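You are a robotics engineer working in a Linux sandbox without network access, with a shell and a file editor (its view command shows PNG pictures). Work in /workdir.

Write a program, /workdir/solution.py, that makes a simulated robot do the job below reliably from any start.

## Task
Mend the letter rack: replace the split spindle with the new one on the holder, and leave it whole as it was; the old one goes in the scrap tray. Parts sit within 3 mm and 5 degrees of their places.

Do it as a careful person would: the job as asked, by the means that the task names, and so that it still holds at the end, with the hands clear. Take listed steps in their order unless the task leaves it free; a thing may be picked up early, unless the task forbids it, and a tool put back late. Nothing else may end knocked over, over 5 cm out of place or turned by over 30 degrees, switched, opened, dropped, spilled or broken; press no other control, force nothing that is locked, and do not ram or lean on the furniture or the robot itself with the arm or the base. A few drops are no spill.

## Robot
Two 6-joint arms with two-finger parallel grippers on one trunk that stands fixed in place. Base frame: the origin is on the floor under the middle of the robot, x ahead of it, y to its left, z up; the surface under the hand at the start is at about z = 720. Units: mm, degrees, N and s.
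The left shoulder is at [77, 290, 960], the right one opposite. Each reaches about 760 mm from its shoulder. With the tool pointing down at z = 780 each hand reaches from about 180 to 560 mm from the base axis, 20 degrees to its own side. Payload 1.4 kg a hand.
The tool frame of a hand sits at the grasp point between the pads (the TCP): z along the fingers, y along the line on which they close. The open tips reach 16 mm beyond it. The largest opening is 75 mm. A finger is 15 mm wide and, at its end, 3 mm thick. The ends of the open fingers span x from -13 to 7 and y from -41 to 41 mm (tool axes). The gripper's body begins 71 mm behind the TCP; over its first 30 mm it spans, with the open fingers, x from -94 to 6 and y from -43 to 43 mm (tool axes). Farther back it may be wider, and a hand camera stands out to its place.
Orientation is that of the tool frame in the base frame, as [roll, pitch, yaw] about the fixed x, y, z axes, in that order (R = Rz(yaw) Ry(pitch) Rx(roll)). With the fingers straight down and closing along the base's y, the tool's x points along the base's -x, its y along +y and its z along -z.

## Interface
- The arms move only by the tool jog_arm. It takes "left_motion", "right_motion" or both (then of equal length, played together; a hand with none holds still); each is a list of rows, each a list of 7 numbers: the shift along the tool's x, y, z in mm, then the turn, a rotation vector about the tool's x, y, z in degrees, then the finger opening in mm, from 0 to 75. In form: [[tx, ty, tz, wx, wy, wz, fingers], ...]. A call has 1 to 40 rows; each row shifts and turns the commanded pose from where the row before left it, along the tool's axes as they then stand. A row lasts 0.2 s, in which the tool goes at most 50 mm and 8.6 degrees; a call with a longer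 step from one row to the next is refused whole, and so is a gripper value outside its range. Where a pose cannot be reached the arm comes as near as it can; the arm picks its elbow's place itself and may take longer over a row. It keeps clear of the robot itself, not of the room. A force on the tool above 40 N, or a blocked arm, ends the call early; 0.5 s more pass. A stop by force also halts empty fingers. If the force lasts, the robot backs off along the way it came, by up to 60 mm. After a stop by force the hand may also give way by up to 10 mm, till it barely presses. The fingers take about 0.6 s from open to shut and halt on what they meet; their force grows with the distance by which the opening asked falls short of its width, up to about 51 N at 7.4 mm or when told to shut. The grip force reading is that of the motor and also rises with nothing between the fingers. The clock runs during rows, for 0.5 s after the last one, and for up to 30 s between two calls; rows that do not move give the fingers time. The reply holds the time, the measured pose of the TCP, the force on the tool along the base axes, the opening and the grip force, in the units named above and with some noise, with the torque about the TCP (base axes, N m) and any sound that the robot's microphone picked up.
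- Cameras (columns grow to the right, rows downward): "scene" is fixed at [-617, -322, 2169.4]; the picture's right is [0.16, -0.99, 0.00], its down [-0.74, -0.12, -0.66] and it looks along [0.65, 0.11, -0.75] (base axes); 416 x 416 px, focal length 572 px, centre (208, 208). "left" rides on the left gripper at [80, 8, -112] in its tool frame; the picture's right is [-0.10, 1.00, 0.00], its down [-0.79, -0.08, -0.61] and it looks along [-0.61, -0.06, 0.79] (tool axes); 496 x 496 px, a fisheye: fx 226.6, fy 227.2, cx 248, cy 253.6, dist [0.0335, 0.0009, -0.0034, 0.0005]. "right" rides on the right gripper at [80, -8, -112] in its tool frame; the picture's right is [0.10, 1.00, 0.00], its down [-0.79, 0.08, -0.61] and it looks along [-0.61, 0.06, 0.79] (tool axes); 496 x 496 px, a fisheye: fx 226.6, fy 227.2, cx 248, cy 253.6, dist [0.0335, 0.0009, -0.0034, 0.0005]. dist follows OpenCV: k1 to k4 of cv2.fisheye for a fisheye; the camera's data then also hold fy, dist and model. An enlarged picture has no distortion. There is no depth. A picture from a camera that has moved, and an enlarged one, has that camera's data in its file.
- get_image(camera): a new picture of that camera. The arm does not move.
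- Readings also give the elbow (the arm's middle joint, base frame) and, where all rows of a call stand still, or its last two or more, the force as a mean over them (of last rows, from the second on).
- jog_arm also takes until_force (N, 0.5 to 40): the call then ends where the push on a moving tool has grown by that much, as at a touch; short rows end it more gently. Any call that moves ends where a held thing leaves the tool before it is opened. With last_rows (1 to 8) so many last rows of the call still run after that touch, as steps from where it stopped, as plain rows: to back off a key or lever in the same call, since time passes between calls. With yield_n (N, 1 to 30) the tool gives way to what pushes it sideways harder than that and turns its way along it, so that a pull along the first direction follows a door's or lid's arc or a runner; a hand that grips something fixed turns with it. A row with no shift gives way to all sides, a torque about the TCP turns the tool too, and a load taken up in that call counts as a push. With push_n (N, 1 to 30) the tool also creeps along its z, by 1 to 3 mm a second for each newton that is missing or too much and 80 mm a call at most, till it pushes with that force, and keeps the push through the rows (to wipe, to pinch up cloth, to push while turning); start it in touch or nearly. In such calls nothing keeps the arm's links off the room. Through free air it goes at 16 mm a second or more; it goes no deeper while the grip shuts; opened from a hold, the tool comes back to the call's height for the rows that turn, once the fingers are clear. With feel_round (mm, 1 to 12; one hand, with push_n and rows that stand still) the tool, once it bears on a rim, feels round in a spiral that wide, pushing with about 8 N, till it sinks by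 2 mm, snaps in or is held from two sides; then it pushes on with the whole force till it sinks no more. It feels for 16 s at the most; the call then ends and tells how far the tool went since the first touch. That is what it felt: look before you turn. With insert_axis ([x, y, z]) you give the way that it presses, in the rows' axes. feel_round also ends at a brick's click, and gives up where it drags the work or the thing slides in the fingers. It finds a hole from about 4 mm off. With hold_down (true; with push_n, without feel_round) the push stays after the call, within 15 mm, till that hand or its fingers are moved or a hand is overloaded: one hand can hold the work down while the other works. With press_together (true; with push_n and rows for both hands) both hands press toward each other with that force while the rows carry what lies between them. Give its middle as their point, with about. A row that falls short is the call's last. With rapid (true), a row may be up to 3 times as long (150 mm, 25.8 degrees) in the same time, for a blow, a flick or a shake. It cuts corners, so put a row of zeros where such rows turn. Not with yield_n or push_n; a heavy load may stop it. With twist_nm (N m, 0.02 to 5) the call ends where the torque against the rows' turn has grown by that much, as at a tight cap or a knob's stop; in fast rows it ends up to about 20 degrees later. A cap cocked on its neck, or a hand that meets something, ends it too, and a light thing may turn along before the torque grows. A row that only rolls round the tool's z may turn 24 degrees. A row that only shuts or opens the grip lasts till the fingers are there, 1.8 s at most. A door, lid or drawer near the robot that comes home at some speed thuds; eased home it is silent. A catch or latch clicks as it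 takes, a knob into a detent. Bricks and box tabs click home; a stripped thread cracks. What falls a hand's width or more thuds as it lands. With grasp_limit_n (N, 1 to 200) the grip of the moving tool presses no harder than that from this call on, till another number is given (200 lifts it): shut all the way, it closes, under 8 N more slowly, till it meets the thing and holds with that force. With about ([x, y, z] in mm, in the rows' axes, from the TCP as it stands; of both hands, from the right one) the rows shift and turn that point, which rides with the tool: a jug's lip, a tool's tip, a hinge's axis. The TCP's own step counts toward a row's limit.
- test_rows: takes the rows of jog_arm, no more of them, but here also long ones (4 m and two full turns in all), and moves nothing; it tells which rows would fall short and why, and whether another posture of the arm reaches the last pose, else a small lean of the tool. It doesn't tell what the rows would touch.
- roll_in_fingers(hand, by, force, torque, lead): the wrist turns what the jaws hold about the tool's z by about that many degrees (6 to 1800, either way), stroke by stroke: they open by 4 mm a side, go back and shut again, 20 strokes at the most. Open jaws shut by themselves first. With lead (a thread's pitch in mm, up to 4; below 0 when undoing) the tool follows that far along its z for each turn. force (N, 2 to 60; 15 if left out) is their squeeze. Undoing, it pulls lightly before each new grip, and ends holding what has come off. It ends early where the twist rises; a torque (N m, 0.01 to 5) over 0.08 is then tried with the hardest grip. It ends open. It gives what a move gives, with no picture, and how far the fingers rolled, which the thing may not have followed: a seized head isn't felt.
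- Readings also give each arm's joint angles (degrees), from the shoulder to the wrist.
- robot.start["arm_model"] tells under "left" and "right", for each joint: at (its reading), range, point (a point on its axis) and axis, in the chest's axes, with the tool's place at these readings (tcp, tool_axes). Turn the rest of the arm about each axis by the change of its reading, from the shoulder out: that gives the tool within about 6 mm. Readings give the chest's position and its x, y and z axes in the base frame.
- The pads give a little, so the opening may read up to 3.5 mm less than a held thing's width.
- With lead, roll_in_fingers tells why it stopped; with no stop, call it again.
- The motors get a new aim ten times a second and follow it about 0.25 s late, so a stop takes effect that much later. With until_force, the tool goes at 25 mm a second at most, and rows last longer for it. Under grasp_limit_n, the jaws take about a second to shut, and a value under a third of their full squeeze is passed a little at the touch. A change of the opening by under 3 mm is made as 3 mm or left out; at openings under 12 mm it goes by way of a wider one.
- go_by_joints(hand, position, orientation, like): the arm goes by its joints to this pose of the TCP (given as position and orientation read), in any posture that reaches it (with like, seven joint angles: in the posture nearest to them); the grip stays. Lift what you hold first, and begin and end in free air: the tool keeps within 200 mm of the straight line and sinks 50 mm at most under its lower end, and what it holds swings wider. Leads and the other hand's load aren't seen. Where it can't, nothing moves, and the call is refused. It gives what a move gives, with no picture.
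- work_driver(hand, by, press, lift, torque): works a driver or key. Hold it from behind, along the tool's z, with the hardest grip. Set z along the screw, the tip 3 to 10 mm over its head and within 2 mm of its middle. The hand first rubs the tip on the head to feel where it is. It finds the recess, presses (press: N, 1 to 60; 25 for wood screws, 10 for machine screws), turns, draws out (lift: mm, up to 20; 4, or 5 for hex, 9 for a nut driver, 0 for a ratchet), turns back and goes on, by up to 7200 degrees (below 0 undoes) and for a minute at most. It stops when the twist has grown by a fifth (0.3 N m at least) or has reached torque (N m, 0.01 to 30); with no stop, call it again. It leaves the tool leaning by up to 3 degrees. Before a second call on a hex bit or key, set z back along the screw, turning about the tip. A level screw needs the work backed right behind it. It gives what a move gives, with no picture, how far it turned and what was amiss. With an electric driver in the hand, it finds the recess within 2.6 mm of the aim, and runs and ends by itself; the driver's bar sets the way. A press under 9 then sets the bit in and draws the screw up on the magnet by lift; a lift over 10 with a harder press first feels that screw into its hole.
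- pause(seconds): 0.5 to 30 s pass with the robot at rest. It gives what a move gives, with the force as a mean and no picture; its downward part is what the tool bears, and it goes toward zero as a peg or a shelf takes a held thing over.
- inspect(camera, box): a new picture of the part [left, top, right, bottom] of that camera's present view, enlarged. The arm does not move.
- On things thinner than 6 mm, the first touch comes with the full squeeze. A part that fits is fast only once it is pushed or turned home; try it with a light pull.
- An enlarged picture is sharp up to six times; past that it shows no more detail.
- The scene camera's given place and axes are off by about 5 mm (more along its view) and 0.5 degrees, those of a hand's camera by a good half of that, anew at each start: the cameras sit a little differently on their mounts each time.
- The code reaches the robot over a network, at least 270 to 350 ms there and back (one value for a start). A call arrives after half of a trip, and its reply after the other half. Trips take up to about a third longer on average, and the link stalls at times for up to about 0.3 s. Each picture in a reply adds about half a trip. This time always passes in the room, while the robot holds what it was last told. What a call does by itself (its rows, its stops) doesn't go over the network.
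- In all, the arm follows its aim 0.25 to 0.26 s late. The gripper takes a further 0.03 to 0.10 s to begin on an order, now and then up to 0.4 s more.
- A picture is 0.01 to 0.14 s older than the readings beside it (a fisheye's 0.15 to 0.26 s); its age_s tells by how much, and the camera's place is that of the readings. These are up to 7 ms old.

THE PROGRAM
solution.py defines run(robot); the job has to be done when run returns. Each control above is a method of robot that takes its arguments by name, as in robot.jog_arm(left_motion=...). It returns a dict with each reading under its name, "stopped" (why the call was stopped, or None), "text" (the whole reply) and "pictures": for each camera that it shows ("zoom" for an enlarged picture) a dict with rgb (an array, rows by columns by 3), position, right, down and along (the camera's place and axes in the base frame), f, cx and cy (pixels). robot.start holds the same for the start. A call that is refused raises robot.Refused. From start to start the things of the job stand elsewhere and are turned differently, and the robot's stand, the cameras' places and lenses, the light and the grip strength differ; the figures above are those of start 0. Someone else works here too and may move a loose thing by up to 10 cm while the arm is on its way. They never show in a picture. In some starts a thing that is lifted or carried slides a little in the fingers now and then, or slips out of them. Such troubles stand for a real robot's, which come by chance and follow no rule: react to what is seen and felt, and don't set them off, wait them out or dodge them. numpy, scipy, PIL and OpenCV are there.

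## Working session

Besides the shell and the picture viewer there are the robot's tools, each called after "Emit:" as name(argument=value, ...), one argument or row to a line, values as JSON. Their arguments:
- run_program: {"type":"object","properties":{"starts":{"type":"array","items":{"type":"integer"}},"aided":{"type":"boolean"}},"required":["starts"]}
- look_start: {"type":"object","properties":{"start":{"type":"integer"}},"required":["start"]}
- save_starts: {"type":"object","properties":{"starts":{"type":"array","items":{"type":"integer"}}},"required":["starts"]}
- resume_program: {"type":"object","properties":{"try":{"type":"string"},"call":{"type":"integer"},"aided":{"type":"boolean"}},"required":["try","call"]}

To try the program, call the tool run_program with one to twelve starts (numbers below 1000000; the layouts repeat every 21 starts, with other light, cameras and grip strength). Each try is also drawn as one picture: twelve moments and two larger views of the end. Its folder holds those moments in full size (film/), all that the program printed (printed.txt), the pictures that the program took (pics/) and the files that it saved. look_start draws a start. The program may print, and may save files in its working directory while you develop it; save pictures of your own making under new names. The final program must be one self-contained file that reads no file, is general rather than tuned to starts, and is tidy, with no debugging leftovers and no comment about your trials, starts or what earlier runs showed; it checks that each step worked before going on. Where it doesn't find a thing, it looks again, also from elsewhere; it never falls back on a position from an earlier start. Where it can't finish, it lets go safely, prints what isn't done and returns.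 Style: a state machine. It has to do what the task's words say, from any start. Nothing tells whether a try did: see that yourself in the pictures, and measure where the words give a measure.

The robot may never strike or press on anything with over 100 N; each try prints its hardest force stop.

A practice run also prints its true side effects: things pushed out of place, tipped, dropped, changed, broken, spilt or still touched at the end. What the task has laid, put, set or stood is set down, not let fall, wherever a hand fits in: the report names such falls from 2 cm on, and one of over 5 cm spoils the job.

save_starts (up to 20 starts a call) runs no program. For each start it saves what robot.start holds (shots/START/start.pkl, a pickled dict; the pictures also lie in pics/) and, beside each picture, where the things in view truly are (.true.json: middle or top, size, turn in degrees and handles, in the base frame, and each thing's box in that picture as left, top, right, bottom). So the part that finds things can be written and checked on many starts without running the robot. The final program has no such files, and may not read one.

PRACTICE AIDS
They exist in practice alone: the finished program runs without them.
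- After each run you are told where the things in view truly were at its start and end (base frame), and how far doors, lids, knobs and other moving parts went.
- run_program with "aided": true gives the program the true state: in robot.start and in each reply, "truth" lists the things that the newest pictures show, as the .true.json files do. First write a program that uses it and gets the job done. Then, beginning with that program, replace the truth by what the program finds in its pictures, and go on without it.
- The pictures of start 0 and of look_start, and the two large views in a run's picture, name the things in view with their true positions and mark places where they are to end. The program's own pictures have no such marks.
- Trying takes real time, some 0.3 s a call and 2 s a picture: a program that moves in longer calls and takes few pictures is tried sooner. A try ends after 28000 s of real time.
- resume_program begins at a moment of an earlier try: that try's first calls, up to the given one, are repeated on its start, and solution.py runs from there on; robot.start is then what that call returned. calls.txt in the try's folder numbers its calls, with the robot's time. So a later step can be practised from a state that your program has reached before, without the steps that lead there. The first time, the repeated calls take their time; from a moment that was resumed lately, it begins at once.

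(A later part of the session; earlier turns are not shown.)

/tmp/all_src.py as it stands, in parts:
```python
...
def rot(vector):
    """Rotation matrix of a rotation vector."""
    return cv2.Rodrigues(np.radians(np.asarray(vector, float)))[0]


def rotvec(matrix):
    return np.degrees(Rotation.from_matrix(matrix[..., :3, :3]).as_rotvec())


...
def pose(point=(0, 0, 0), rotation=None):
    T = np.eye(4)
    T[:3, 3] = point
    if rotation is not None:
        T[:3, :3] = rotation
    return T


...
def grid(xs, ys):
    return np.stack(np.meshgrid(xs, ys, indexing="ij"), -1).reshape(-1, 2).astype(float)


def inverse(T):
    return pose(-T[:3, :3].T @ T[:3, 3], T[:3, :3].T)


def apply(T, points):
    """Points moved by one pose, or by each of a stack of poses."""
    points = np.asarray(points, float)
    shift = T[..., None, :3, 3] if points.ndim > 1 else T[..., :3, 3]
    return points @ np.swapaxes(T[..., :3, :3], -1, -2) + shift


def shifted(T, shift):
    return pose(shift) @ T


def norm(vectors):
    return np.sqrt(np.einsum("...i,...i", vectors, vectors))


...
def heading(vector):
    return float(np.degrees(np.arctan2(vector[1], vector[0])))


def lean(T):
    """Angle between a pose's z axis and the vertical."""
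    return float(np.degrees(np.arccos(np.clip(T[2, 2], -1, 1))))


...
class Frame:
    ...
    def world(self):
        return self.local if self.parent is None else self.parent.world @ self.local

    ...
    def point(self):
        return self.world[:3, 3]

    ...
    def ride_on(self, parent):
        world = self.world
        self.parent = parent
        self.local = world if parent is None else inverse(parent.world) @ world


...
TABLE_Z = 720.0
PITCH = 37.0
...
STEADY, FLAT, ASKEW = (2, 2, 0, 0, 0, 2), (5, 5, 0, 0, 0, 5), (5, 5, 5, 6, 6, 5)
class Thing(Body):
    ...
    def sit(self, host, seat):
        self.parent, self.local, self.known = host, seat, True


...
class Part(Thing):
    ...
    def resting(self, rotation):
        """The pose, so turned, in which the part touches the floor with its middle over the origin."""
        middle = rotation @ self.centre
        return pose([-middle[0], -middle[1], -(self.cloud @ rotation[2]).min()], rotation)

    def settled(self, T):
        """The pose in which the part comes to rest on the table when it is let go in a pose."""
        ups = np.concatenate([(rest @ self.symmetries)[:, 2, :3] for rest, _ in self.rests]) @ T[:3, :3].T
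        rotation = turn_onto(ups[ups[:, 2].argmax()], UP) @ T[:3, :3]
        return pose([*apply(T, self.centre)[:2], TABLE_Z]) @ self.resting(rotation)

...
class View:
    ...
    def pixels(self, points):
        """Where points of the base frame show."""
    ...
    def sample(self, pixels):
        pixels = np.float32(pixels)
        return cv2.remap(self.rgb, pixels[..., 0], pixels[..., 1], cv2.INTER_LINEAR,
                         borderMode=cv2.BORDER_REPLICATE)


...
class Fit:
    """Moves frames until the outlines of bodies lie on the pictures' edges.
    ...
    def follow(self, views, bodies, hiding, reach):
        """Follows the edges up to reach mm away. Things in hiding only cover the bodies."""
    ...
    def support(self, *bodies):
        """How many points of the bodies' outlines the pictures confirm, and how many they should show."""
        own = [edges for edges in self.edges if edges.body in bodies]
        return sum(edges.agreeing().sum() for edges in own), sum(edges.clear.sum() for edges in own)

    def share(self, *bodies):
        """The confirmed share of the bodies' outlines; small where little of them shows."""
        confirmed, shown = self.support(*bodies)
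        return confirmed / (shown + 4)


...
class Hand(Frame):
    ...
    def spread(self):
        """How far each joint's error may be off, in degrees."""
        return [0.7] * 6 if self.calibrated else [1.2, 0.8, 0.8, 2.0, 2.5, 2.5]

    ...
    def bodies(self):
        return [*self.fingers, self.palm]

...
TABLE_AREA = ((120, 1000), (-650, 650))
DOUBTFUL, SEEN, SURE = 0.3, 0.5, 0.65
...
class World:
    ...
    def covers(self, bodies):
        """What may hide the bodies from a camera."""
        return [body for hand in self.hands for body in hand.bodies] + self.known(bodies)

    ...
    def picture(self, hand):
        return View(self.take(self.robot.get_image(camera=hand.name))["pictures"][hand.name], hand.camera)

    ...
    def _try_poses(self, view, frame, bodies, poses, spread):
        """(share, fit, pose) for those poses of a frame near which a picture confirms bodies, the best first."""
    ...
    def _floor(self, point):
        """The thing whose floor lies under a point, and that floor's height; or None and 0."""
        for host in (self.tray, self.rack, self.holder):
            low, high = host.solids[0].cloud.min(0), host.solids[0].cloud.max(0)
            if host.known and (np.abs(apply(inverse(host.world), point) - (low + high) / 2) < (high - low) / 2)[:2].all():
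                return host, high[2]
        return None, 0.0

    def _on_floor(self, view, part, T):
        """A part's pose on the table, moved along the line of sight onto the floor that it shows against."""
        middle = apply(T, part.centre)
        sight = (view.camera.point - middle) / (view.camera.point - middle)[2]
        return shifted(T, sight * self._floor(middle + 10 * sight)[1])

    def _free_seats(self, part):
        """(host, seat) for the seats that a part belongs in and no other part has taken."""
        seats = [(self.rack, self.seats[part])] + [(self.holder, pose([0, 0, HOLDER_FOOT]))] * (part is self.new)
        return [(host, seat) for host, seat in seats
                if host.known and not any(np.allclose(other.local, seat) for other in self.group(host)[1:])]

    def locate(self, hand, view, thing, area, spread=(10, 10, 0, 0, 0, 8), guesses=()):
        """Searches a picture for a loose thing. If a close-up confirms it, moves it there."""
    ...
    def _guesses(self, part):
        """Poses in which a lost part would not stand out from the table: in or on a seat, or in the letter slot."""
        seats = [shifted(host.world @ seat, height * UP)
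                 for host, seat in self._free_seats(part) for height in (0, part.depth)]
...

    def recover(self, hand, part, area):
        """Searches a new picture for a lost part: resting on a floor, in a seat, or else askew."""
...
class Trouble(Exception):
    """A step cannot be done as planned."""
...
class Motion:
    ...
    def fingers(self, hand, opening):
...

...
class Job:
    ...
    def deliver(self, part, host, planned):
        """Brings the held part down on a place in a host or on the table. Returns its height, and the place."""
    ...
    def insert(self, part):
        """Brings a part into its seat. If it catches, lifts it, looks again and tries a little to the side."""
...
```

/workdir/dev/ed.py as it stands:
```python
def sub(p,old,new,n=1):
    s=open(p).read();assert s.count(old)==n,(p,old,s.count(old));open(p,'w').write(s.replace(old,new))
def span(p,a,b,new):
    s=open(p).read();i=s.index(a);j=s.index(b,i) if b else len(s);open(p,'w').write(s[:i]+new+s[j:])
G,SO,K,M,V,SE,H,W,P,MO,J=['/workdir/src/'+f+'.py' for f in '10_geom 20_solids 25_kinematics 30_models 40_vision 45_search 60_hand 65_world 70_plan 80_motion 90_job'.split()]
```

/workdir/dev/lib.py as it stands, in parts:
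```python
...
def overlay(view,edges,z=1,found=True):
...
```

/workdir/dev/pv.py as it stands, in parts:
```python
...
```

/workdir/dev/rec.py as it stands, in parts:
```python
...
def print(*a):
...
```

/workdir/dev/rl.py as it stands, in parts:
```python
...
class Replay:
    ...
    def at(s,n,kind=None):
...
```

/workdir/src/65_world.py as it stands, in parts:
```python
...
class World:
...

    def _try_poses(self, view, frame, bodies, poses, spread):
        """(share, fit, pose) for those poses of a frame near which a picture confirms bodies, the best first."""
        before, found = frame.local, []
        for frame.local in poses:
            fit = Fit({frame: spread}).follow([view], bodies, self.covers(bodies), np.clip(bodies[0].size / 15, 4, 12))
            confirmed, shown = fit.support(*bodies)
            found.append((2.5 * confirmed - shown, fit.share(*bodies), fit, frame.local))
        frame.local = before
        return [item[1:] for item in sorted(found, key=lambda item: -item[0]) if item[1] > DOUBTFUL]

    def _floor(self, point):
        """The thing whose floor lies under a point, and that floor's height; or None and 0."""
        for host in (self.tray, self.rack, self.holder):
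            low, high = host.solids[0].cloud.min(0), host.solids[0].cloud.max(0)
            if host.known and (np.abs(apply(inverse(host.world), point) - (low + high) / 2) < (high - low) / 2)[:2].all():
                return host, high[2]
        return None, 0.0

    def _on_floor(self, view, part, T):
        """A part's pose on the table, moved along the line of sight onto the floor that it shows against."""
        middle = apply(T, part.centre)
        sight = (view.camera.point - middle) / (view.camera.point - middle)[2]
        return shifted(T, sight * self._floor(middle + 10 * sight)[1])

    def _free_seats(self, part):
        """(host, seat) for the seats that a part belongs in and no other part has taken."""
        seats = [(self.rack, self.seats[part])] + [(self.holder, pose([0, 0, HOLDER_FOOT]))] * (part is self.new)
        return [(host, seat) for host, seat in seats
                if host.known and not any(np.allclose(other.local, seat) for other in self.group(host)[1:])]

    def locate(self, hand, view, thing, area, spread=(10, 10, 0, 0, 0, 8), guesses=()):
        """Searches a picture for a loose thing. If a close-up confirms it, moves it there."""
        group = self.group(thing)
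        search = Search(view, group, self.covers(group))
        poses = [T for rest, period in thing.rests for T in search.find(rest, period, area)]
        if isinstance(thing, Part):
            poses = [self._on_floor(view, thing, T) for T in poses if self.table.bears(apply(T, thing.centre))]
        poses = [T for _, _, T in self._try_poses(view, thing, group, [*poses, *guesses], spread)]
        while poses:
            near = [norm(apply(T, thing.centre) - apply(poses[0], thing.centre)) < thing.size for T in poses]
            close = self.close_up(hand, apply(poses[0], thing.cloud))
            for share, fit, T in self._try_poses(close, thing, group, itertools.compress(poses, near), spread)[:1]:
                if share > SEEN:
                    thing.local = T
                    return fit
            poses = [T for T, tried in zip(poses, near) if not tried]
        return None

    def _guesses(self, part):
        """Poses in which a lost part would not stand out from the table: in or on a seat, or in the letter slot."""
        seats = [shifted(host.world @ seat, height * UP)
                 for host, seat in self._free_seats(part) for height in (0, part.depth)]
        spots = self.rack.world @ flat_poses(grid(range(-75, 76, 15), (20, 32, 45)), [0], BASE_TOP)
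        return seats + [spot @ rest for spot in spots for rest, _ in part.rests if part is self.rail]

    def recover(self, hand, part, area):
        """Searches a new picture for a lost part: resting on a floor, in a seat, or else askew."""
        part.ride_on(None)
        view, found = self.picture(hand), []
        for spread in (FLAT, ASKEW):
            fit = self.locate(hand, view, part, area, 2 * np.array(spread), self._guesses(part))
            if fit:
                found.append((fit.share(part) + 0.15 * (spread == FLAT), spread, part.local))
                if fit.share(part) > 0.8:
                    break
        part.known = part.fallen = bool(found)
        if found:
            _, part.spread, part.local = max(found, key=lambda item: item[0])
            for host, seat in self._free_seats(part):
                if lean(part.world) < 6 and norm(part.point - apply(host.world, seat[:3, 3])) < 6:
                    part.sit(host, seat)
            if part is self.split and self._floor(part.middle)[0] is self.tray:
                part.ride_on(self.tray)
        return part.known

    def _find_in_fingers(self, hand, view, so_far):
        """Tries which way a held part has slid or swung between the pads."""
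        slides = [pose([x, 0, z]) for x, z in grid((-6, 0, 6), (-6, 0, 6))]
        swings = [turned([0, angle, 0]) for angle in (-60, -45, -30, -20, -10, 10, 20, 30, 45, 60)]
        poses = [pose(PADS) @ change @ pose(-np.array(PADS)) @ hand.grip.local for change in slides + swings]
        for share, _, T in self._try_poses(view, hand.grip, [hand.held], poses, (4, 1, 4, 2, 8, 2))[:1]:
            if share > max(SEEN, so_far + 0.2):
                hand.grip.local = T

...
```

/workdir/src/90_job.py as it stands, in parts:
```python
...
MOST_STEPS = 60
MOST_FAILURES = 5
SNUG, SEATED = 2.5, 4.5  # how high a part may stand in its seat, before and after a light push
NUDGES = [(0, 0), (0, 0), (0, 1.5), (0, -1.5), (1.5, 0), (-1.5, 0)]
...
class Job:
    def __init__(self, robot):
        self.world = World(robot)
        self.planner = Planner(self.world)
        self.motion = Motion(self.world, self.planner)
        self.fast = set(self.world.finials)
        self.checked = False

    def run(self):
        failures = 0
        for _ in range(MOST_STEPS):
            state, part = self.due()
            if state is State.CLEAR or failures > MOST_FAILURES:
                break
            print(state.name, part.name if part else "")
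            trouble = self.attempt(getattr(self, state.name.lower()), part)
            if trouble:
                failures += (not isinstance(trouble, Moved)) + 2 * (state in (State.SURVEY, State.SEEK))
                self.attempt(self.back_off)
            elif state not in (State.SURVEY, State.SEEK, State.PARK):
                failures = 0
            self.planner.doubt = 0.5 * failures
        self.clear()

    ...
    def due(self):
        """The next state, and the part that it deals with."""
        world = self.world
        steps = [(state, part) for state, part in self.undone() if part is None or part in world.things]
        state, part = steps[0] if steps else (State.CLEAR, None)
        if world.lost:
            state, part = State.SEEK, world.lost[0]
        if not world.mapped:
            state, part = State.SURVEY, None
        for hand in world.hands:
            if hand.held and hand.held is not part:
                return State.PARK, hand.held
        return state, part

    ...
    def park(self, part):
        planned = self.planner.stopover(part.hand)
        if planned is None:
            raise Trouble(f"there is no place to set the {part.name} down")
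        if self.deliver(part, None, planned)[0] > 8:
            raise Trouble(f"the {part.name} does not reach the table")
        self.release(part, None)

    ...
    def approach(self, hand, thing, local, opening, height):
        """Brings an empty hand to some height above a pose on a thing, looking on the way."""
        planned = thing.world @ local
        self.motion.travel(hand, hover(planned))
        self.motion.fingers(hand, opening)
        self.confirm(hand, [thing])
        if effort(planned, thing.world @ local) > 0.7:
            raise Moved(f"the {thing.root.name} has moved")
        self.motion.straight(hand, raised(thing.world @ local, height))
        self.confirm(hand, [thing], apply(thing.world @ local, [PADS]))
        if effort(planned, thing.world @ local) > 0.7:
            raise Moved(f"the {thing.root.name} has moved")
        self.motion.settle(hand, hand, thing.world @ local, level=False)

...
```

View /workdir/view/a.png

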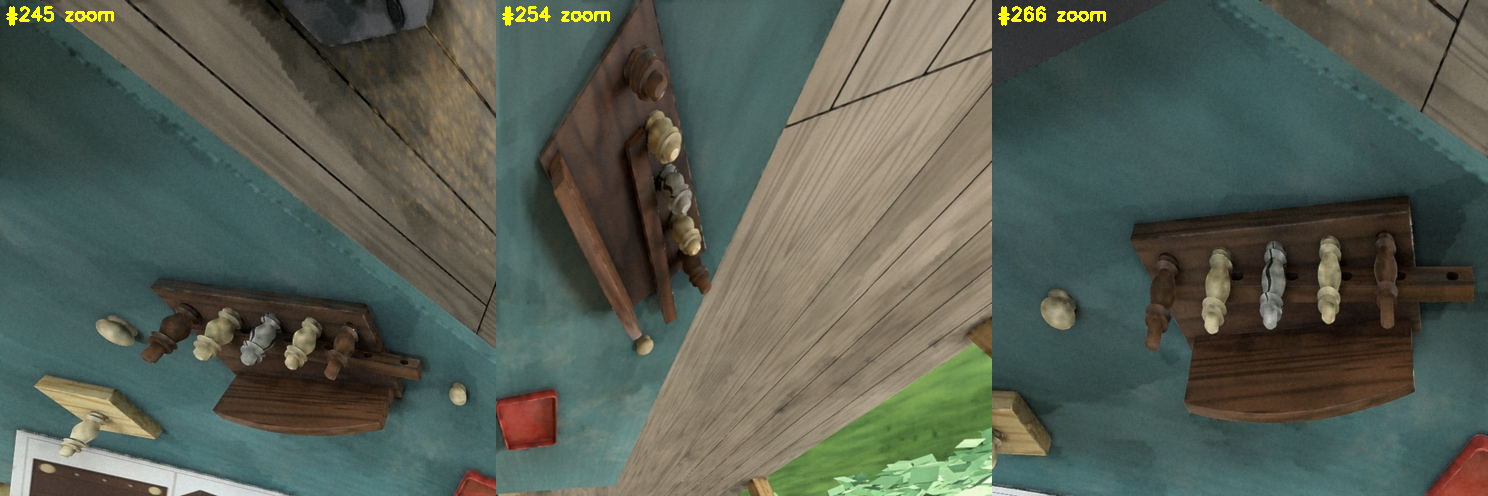

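```bash
cd /workdir/dev; cat > /tmp/t.py <<'EOF'
import sys;sys.path.insert(0,'/workdir/dev')
from rl import *
import time
old=World._try_poses
def tp(W,view,frame,bodies,poses,spread):
    r=old(W,view,frame,bodies,list(poses),spread)
    for sh,f,T in r[:2]:
        e=[e for e in f.edges if e.body is frame][0]
        print('     ','wide' if view.dist is not None else 'zoom','askew' if spread[2] else 'flat ','%.2f'%sh,[int(v) for v in f.support(frame)],'mm %.0f'%(f.support(frame)[0]*3/e.scale.mean()),apply(inverse(W.rack.world)@T,frame.centre).round(),round(lean(T)))
    return r
World._try_poses=tp
for st,run,ns in ((0,'020',(247,255)),(13,'024',(396,)),(25,'024',(384,))):
    R=Replay(st,run)
    for n in ns:
        for k in (0,1):
            R.at(n,'recover');W=R.W;h=W.hands[k];R.n=R.wide[h.name]-1;t=time.time();print(st,n,h.name)
            r=W.recover(h,W.rail,TABLE_AREA);p=W.rail
EOF
python3 /tmp/t.py
```

```text
0 247 left
      wide flat  0.73 [0, 11] mm 0 [-44.  30.  27.] 90
      wide flat  0.59 [0, 13] mm 0 [-44.  31.  23.] 0
      zoom flat  0.35 [0, 47] mm 0 [-44.  28.  27.] 90
      wide askew 0.73 [0, 11] mm 0 [-44.  30.  27.] 90
      wide askew 0.65 [0, 13] mm 0 [-46.  22.  29.] 89
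      zoom askew 0.60 [0, 49] mm 0 [-45.  21.  28.] 89
      zoom askew 0.37 [0, 47] mm 0 [-44.  29.  27.] 89
0 247 right
      wide flat  0.50 [1, 16] mm 7 [-44.  31.  27.] 90
      wide flat  0.50 [2, 10] mm 14 [-30.  20.  27.] 90
      zoom flat  0.31 [1, 54] mm 3 [-55.  18.  23.] 0
      wide askew 0.57 [1, 10] mm 7 [-59.  21.  23.] 1
      wide askew 0.48 [0, 19] mm 0 [-148.  345.   15.] 90
      zoom askew 0.55 [0, 27] mm 0 [15. 18. 27.] 92
      zoom askew 0.41 [1, 50] mm 3 [-59.  19.  22.] 1
0 255 left
      wide flat  0.59 [2, 18] mm 10 [-42.  31.  27.] 90
      wide flat  0.60 [2, 16] mm 10 [-45.  21.  27.] 90
      zoom flat  0.48 [1, 58] mm 3 [-42.  21.  27.] 90
      zoom flat  0.39 [0, 68] mm 0 [-42.  19.  23.] 0
      wide askew 0.71 [1, 17] mm 5 [-42.  21.  28.] 91
      wide askew 0.57 [2, 17] mm 10 [-45.  30.  27.] 90
      zoom askew 0.80 [1, 16] mm 3 [-2. 41. 22.] 3
      zoom askew 0.53 [1, 55] mm 3 [-42.  21.  27.] 92
0 255 right
      wide flat  0.70 [1, 16] mm 6 [-44.  21.  27.] 90
      wide flat  0.62 [0, 12] mm 0 [-15.  29.  27.] 90
      zoom flat  0.60 [0, 80] mm 0 [-44.  21.  27.] 90
      zoom flat  0.44 [0, 68] mm 0 [-31.  20.  27.] 90
      wide askew 0.70 [14, 16] mm 77 [-44.  21.  28.] 89
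      wide askew 0.62 [0, 12] mm 0 [-15.  29.  27.] 91
      zoom askew 0.53 [34, 55] mm 99 [-44.  21.  29.] 89
      zoom askew 0.53 [16, 49] mm 46 [-30.  19.  30.] 89
13 396 left
      wide flat  0.50 [0, 8] mm 0 [-15.  20.  23.] 0
      wide flat  0.40 [0, 6] mm 0 [-13.  36.  27.] 90
      zoom flat  0.71 [0, 10] mm 0 [-7. 17. 23.] 0
      zoom flat  0.35 [0, 16] mm 0 [-7. 37. 27.] 90
      wide askew 0.50 [0, 8] mm 0 [-15.  19.  27.] 90
      wide askew 0.45 [0, 7] mm 0 [-15.  19.  23.] 1
      zoom askew 0.67 [10, 11] mm 25 [-7. 15. 21.] 5
      zoom askew 0.64 [2, 10] mm 5 [-7. 16. 26.] 90
13 396 right
      wide flat  0.43 [0, 3] mm 0 [ 4. 43. 23.] 0
      wide flat  0.38 [0, 4] mm 0 [ 4. 33. 23.] 0
      zoom flat  0.69 [0, 9] mm 0 [ 4. 39. 23.] 0
      zoom flat  0.33 [0, 2] mm 0 [ 4. 33. 23.] 0
      wide askew 0.33 [2, 2] mm 13 [ 1. 43. 21.] 2
      zoom askew 0.71 [10, 10] mm 27 [ 1. 41. 20.] 1
25 384 left
      wide flat  0.59 [0, 72] mm 0 [-185.   38.   10.] 90
      wide flat  0.59 [0, 71] mm 0 [-186.   37.   10.] 90
      zoom flat  0.54 [0, 180] mm 0 [-184.   36.    6.] 0
      zoom flat  0.54 [0, 180] mm 0 [-184.   36.    6.] 0
      wide askew 0.94 [64, 68] mm 356 [-184.   37.    6.] 1
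      wide askew 0.94 [63, 68] mm 350 [-184.   37.    6.] 1
      zoom askew 0.92 [0, 181] mm 0 [-186.   37.   13.] 77
      zoom askew 0.92 [1, 180] mm 5 [-185.   36.   10.] 103
25 384 right
      wide flat  0.87 [0, 71] mm 0 [-185.   34.    6.] 0
      wide flat  0.87 [0, 71] mm 0 [-185.   34.    6.] 0
      zoom flat  0.57 [0, 324] mm 0 [-186.   34.    6.] 0
      zoom flat  0.56 [0, 326] mm 0 [-185.   35.    6.] 0
      wide askew 0.88 [59, 68] mm 354 [-184.   35.    6.] 1
      wide askew 0.86 [59, 69] mm 354 [-185.   34.    6.] 2
      zoom askew 0.67 [51, 327] mm 142 [-186.   35.   10.] 94
      zoom askew 0.66 [106, 331] mm 295 [-183.   37.   11.] 85
```

```bash
cd /workdir/dev; python3 - <<'EOF'
from ed import *
span(W,'    def _on_floor(self','    def _free_seats','''    def _on_floor(self, view, part, T):
        """A part's pose, moved along the line of sight onto the floor that it shows against."""
        middle, height = apply(T, part.centre), apply(T, part.cloud)[:, 2].min() - TABLE_Z
        sight = (view.camera.point - middle) / (view.camera.point - middle)[2]
        return shifted(T, sight * (self._floor(middle + (10 - height) * sight)[1] - height))

''')
span(W,'    def _try_poses(self','    def _floor(self','''    def _try_poses(self, view, frame, bodies, poses, spread, least=0):
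        """(share, fit, pose) for those poses of a frame near which a picture confirms bodies, the best first."""
        before, found = frame.local, []
        for frame.local in poses:
            fit = Fit({frame: spread}).follow([view], bodies, self.covers(bodies), np.clip(bodies[0].size / 15, 4, 12))
            confirmed, shown = fit.support(*bodies)
            if confirmed >= least and fit.share(*bodies) > DOUBTFUL:
                found.append((2.5 * confirmed - shown, fit.share(*bodies), fit, frame.local))
        frame.local = before
        return [item[1:] for item in sorted(found, key=lambda item: -item[0])]

''')
sub(W,'''            for share, fit, T in self._try_poses(close, thing, group, itertools.compress(poses, near), spread)[:1]:
''','''            for share, fit, T in self._try_poses(close, thing, group, itertools.compress(poses, near), spread, 20)[:1]:
''')
sub(W,'''grid(range(-75, 76, 15), (20, 32, 45))''','''grid((-75, -60, -45, -30, -15, 15, 30, 45, 60, 75), (19, 27, 36, 45))''')
span(W,'        view, found = self.picture(hand), []','    def _find_in_fingers','''        view, found = self.picture(hand), []
        for spread, favour in (((10, 10, 3, 0, 0, 8), 0.2), ((10, 10, 5, 6, 6, 8), 0.0)):
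            fit = self.locate(hand, view, part, area, spread, self._guesses(part))
            found += [(fit.share(part) + favour, favour > 0, part.local)] if fit else []
            if fit and fit.share(part) > SURE:
                break
        part.known = part.fallen = bool(found)
        if found:
            _, level, part.local = max(found, key=lambda item: item[0])
            resting, part.spread = self._on_floor(view, part, part.local), ASKEW
            if level and abs(resting[2, 3] - part.point[2]) < 7:
                part.local, part.spread = resting, FLAT
            for host, seat in self._free_seats(part):
                if lean(part.world) < 6 and norm(part.point - apply(host.world, seat[:3, 3])) < 6:
                    part.sit(host, seat)
            if part is self.split and self._floor(part.middle)[0] is self.tray:
                part.ride_on(self.tray)
        return part.known

''')
sub(J,'''        self.checked = False

    def run(self):
        failures = 0
''','''        self.checked, self.failures = False, 0

    def run(self):
''')
sub(J,'or failures > MOST','or self.failures > MOST')
sub(J,'                failures += (not','                self.failures += (not')
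sub(J,'''                failures = 0
            self.planner.doubt = 0.5 * failures
''','''                self.failures = 0
            self.planner.doubt = 0.5 * self.failures
''')
sub(J,'''            if hand.held and hand.held is not part:
''','''            if hand.held and (hand.held is not part or self.failures == REGRASP_AFTER):
''')
sub(J,'''MOST_FAILURES = 5
''','''MOST_FAILURES = 6
REGRASP_AFTER = 2  # failures after which a held part is set down and taken anew
''')
sub(J,'''        if self.deliver(part, None, planned)[0] > 8:
''','''        if self.deliver(part, None, planned)[0] > 15:
''')
sub(J,'''            self.motion.fingers(hand, opening)
            raise Trouble(f"the fingers missed the {part.name}")
''','''            self.motion.fingers(hand, opening)
            part.known = part.parent is not None
            raise Trouble(f"the fingers missed the {part.name}")
''')
EOF
cat > /tmp/t.py <<'EOF'
import sys;sys.path.insert(0,'/workdir/dev')
from rl import *
import time
for st,run,ns in ((0,'020',(247,255,268)),(13,'024',(396,)),(25,'024',(384,)),(28,'024',(171,))):
    R=Replay(st,run)
    for n in ns:
        for k in (0,1):
            R.at(n,'recover');W=R.W;h=W.hands[k];R.n=R.wide[h.name]-1;t=time.time()
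            r=W.recover(h,W.rail,TABLE_AREA);p=W.rail
            print(st,n,h.name,r and (p.middle,apply(inverse(W.rack.world),p.middle),round(heading(p.world[:3,0])),round(lean(p.world)),p.spread==ASKEW,p.parent and p.parent.name),'%.0fs'%(time.time()-t),R.fake)
EOF
python3 /tmp/t.py
```

```text
0 247 left False 9s 2
0 247 right False 11s 8
0 255 left (array([335.79,  39.43, 747.  ]), array([-41.71,  21.39,  27.  ]), -106, 91, True, None) 11s 10
0 255 right (array([335.77,  41.87, 747.95]), array([-44.09,  20.9 ,  27.95]), -107, 90, True, None) 11s 13
0 268 left False 10s 15
0 268 right False 10s 18
13 396 left False 7s 0
13 396 right False 7s 0
25 384 left (array([328.28,  49.15, 732.52]), array([-185.56,   36.67,   12.52]), 180, 78, True, None) 8s 0
25 384 right (array([327.98,  47.68, 725.88]), array([-184.68,   35.45,    5.88]), 0, 0, False, None) 10s 2
28 171 left (array([505.33,  16.21, 803.98]), array([ 0.  ,  0.  , 83.98]), -91, 0, True, 'rack') 4s 0
28 171 right (array([505.33,  16.21, 803.98]), array([ 0.  ,  0.  , 83.98]), -91, 0, True, 'rack') 4s 0
```

```bash
cd /workdir/dev; cat > /tmp/t.py <<'EOF'
import sys;sys.path.insert(0,'/workdir/dev')
from rl import *
R=Replay(25,'024');R.at(384,'recover');W=R.W;h=W.hands[0];R.n=R.wide[h.name]-1;p=W.rail;p.ride_on(None);v=W.picture(h);ims=[]
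for sp in ((10,10,3,0,0,8),(10,10,5,6,6,8)):
    f=W.locate(h,v,p,TABLE_AREA,sp);print(f.share(p),p.middle,lean(p.world),f.edges[0].scale.mean());ims.append(overlay(f.edges[0].view,f.edges,2)[100:850,500:900])
p.local=p.settled(pose([329,46,720],rot([0,0,-1])))
f=Fit({p:(10,10,5,6,6,8)}).follow([f.edges[0].view],[p],W.covers([p]),8);print(f.share(p),p.middle,lean(p.world),rotvec(p.world));ims.append(overlay(f.edges[0].view,f.edges,2)[100:850,500:900])
cv2.imwrite('/workdir/view/a.png',np.concatenate(ims,1));print('ok')
EOF
python3 /tmp/t.py
```

```text
0.6065573770491803 [328.46  50.21 729.83] 90.0 0.5632989299773231
0.9293478260869565 [328.28  49.15 732.52] 78.3448013359444 0.567061184863277
0.5268817204301075 [328.54  48.36 725.74] 2.502793309887812 [-2.49 -0.26  0.01]
ok
```

View /workdir/view/a.png

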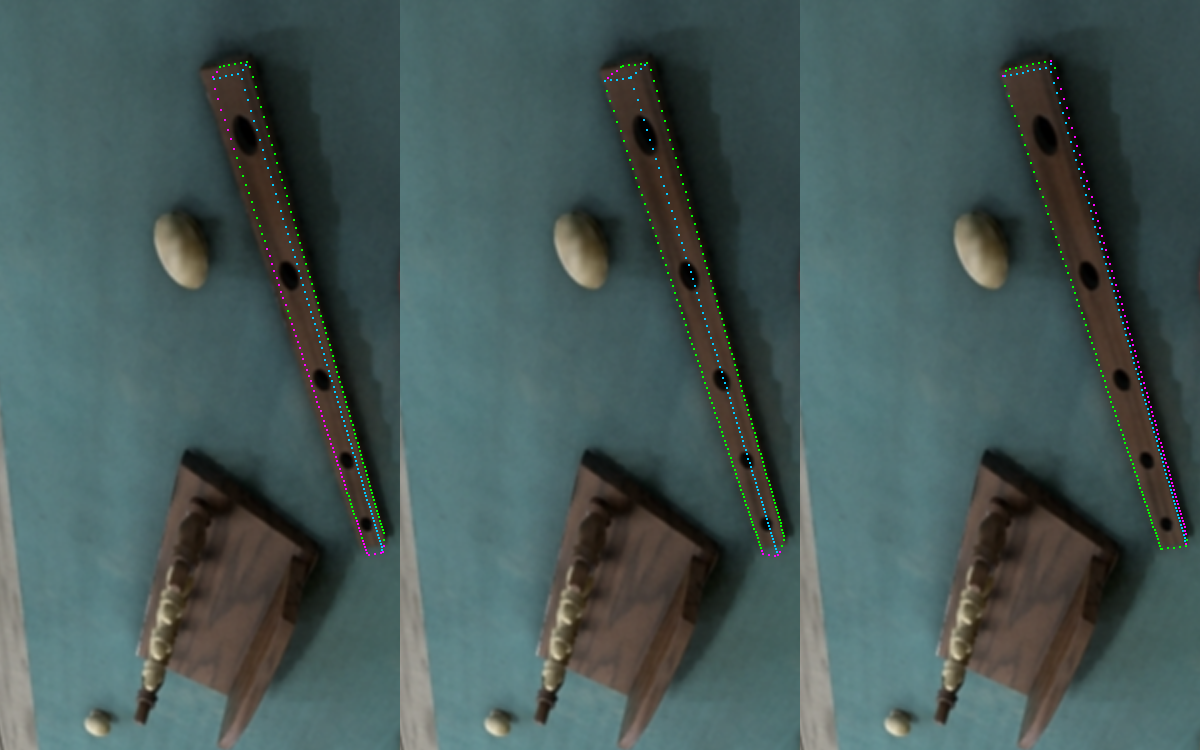

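```bash
cd /workdir/dev; python3 - <<'EOF'
from ed import *
span(W,'    def _try_poses(self','    def _floor(self','''    def _merit(self, fit, bodies):
        """The confirmed share of some bodies' outlines. The rail's holes add to it: they tell which way up it is."""
        if self.rail is not bodies[0] or not fit.edges:
            return fit.share(*bodies)
        view = fit.edges[0].view
        face = 12 * (apply(inverse(self.rail.world), view.camera.point)[2] > 6)
        points = [[(x + step, 0, face) for x in PITCH * np.arange(-2, 3)] for step in (-8, 0, 8)]
        before, holes, after = view.sample(view.pixels(apply(self.rail.world, points)))[..., 0] + 5
        return fit.share(self.rail) + max(0, 0.8 - np.median(holes / np.minimum(before, after)))

    def _try_poses(self, view, frame, bodies, poses, spread, least=0):
        """(merit, fit, pose) for those poses of a frame near which a picture confirms bodies, the best first."""
        before, found = frame.local, []
        for frame.local in poses:
            fit = Fit({frame: spread}).follow([view], bodies, self.covers(bodies), np.clip(bodies[0].size / 15, 4, 12))
            (confirmed, shown), merit = fit.support(*bodies), self._merit(fit, bodies)
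            if confirmed >= least and merit > DOUBTFUL:
                found.append(((merit - 0.4) * shown, merit, fit, frame.local))
        frame.local = before
        return [item[1:] for item in sorted(found, key=lambda item: -item[0])]

''')
sub(W,'''            for share, fit, T in self._try_poses(close, thing, group, itertools.compress(poses, near), spread, 20)[:1]:
                if share > SEEN:''','''            for merit, fit, T in self._try_poses(close, thing, group, itertools.compress(poses, near), spread, 20)[:1]:
                if merit > SEEN:''')
sub(W,'''        for share, _, T in self._try_poses(view, hand.grip, [hand.held], poses, (4, 1, 4, 2, 8, 2))[:1]:
            if share > max''','''        for merit, _, T in self._try_poses(view, hand.grip, [hand.held], poses, (4, 1, 4, 2, 8, 2))[:1]:
            if merit > max''')
sub(W,'''            found += [(fit.share(part) + favour, favour > 0, part.local)] if fit else []
            if fit and fit.share(part) > SURE:
''','''            found += [(self._merit(fit, [part]) + favour, favour > 0, part.local)] if fit else []
            if found and found[0][0] > SURE + favour:
''')
EOF
cat > /tmp/t.py <<'EOF'
import sys;sys.path.insert(0,'/workdir/dev')
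from rl import *
import time
for st,run,ns in ((0,'020',(247,255,268)),(13,'024',(396,)),(25,'024',(384,)),(28,'024',(171,)),(12,'024',(380,)),(14,'024',(210,412))):
    R=Replay(st,run)
    for n in ns:
        for k in (0,1):
            R.at(n,'recover');W=R.W;h=W.hands[k];R.n=R.wide[h.name]-1;t=time.time()
            r=W.recover(h,W.rail,TABLE_AREA);p=W.rail
            print(st,n,h.name,r and (p.middle,apply(inverse(W.rack.world),p.middle),round(heading(p.world[:3,0])),round(lean(p.world)),p.spread==ASKEW,p.parent and p.parent.name),'%.0fs'%(time.time()-t),R.fake)
EOF
python3 /tmp/t.py
```

```text
0 247 left False 9s 2
0 247 right False 11s 8
0 255 left (array([335.5 ,  39.44, 747.45]), array([-41.67,  21.11,  27.45]), -107, 90, False, None) 11s 10
0 255 right (array([335.77,  41.87, 747.95]), array([-44.09,  20.9 ,  27.95]), -107, 90, True, None) 11s 13
0 268 left (array([335.39,  42.58, 747.45]), array([-43.87,  20.55,  27.45]), -106, 90, False, None) 5s 14
0 268 right False 10s 17
13 396 left False 8s 0
13 396 right False 7s 0
25 384 left (array([328.55,  47.45, 725.88]), array([-184.13,   35.71,    5.88]), -1, 0, False, None) 4s 0
25 384 right (array([327.91,  47.66, 725.88]), array([-184.72,   35.39,    5.88]), 0, 0, False, None) 5s 1
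28 171 left (array([505.33,  16.21, 803.98]), array([ 0.  ,  0.  , 83.98]), -91, 0, True, 'rack') 4s 0
28 171 right (array([505.33,  16.21, 803.98]), array([ 0.  ,  0.  , 83.98]), -91, 0, True, 'rack') 4s 0
12 380 left (array([471.05, 181.16, 725.88]), array([-199.85,   31.28,    5.88]), 121, 0, False, None) 5s 0
12 380 right (array([470.94, 181.04, 725.88]), array([-199.71,   31.23,    5.88]), 121, 0, False, None) 5s 1
14 210 left (array([ 407.49, -106.45,  729.85]), array([ 28.61, -74.07,   9.85]), 119, 90, False, None) 4s 0
14 210 right (array([ 408.08, -106.98,  729.85]), array([ 29.29, -73.67,   9.85]), 119, 90, False, None) 9s 2
14 412 left (array([ 323.01, -155.07,  725.88]), array([  50.25, -169.01,    5.88]), 116, 0, False, None) 4s 2
14 412 right (array([ 325.83, -153.1 ,  725.88]), array([  49.17, -165.74,    5.88]), 116, 0, False, None) 4s 3
```

```bash
cd /workdir; ls; wc -l src/*.py; cat dev/mk.sh
```

```text
__pycache__
dev
pics
runs
shots
solution.py
src
src_023
src_prev
start0
view
  135 src/10_geom.py
  134 src/20_solids.py
   88 src/25_kinematics.py
  214 src/30_models.py
  259 src/40_vision.py
   76 src/45_search.py
  115 src/60_hand.py
  293 src/65_world.py
  265 src/70_plan.py
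  151 src/80_motion.py
  356 src/90_job.py
 2086 total
#!/bin/bash
# mk.sh            -> final file;  mk.sh rec [extra] -> with recorder
cd /workdir; cat src/*.py > solution.py
for f in "$@"; do cat dev/$f.py >> solution.py; done
python3 -m py_compile solution.py && wc -l solution.py
```

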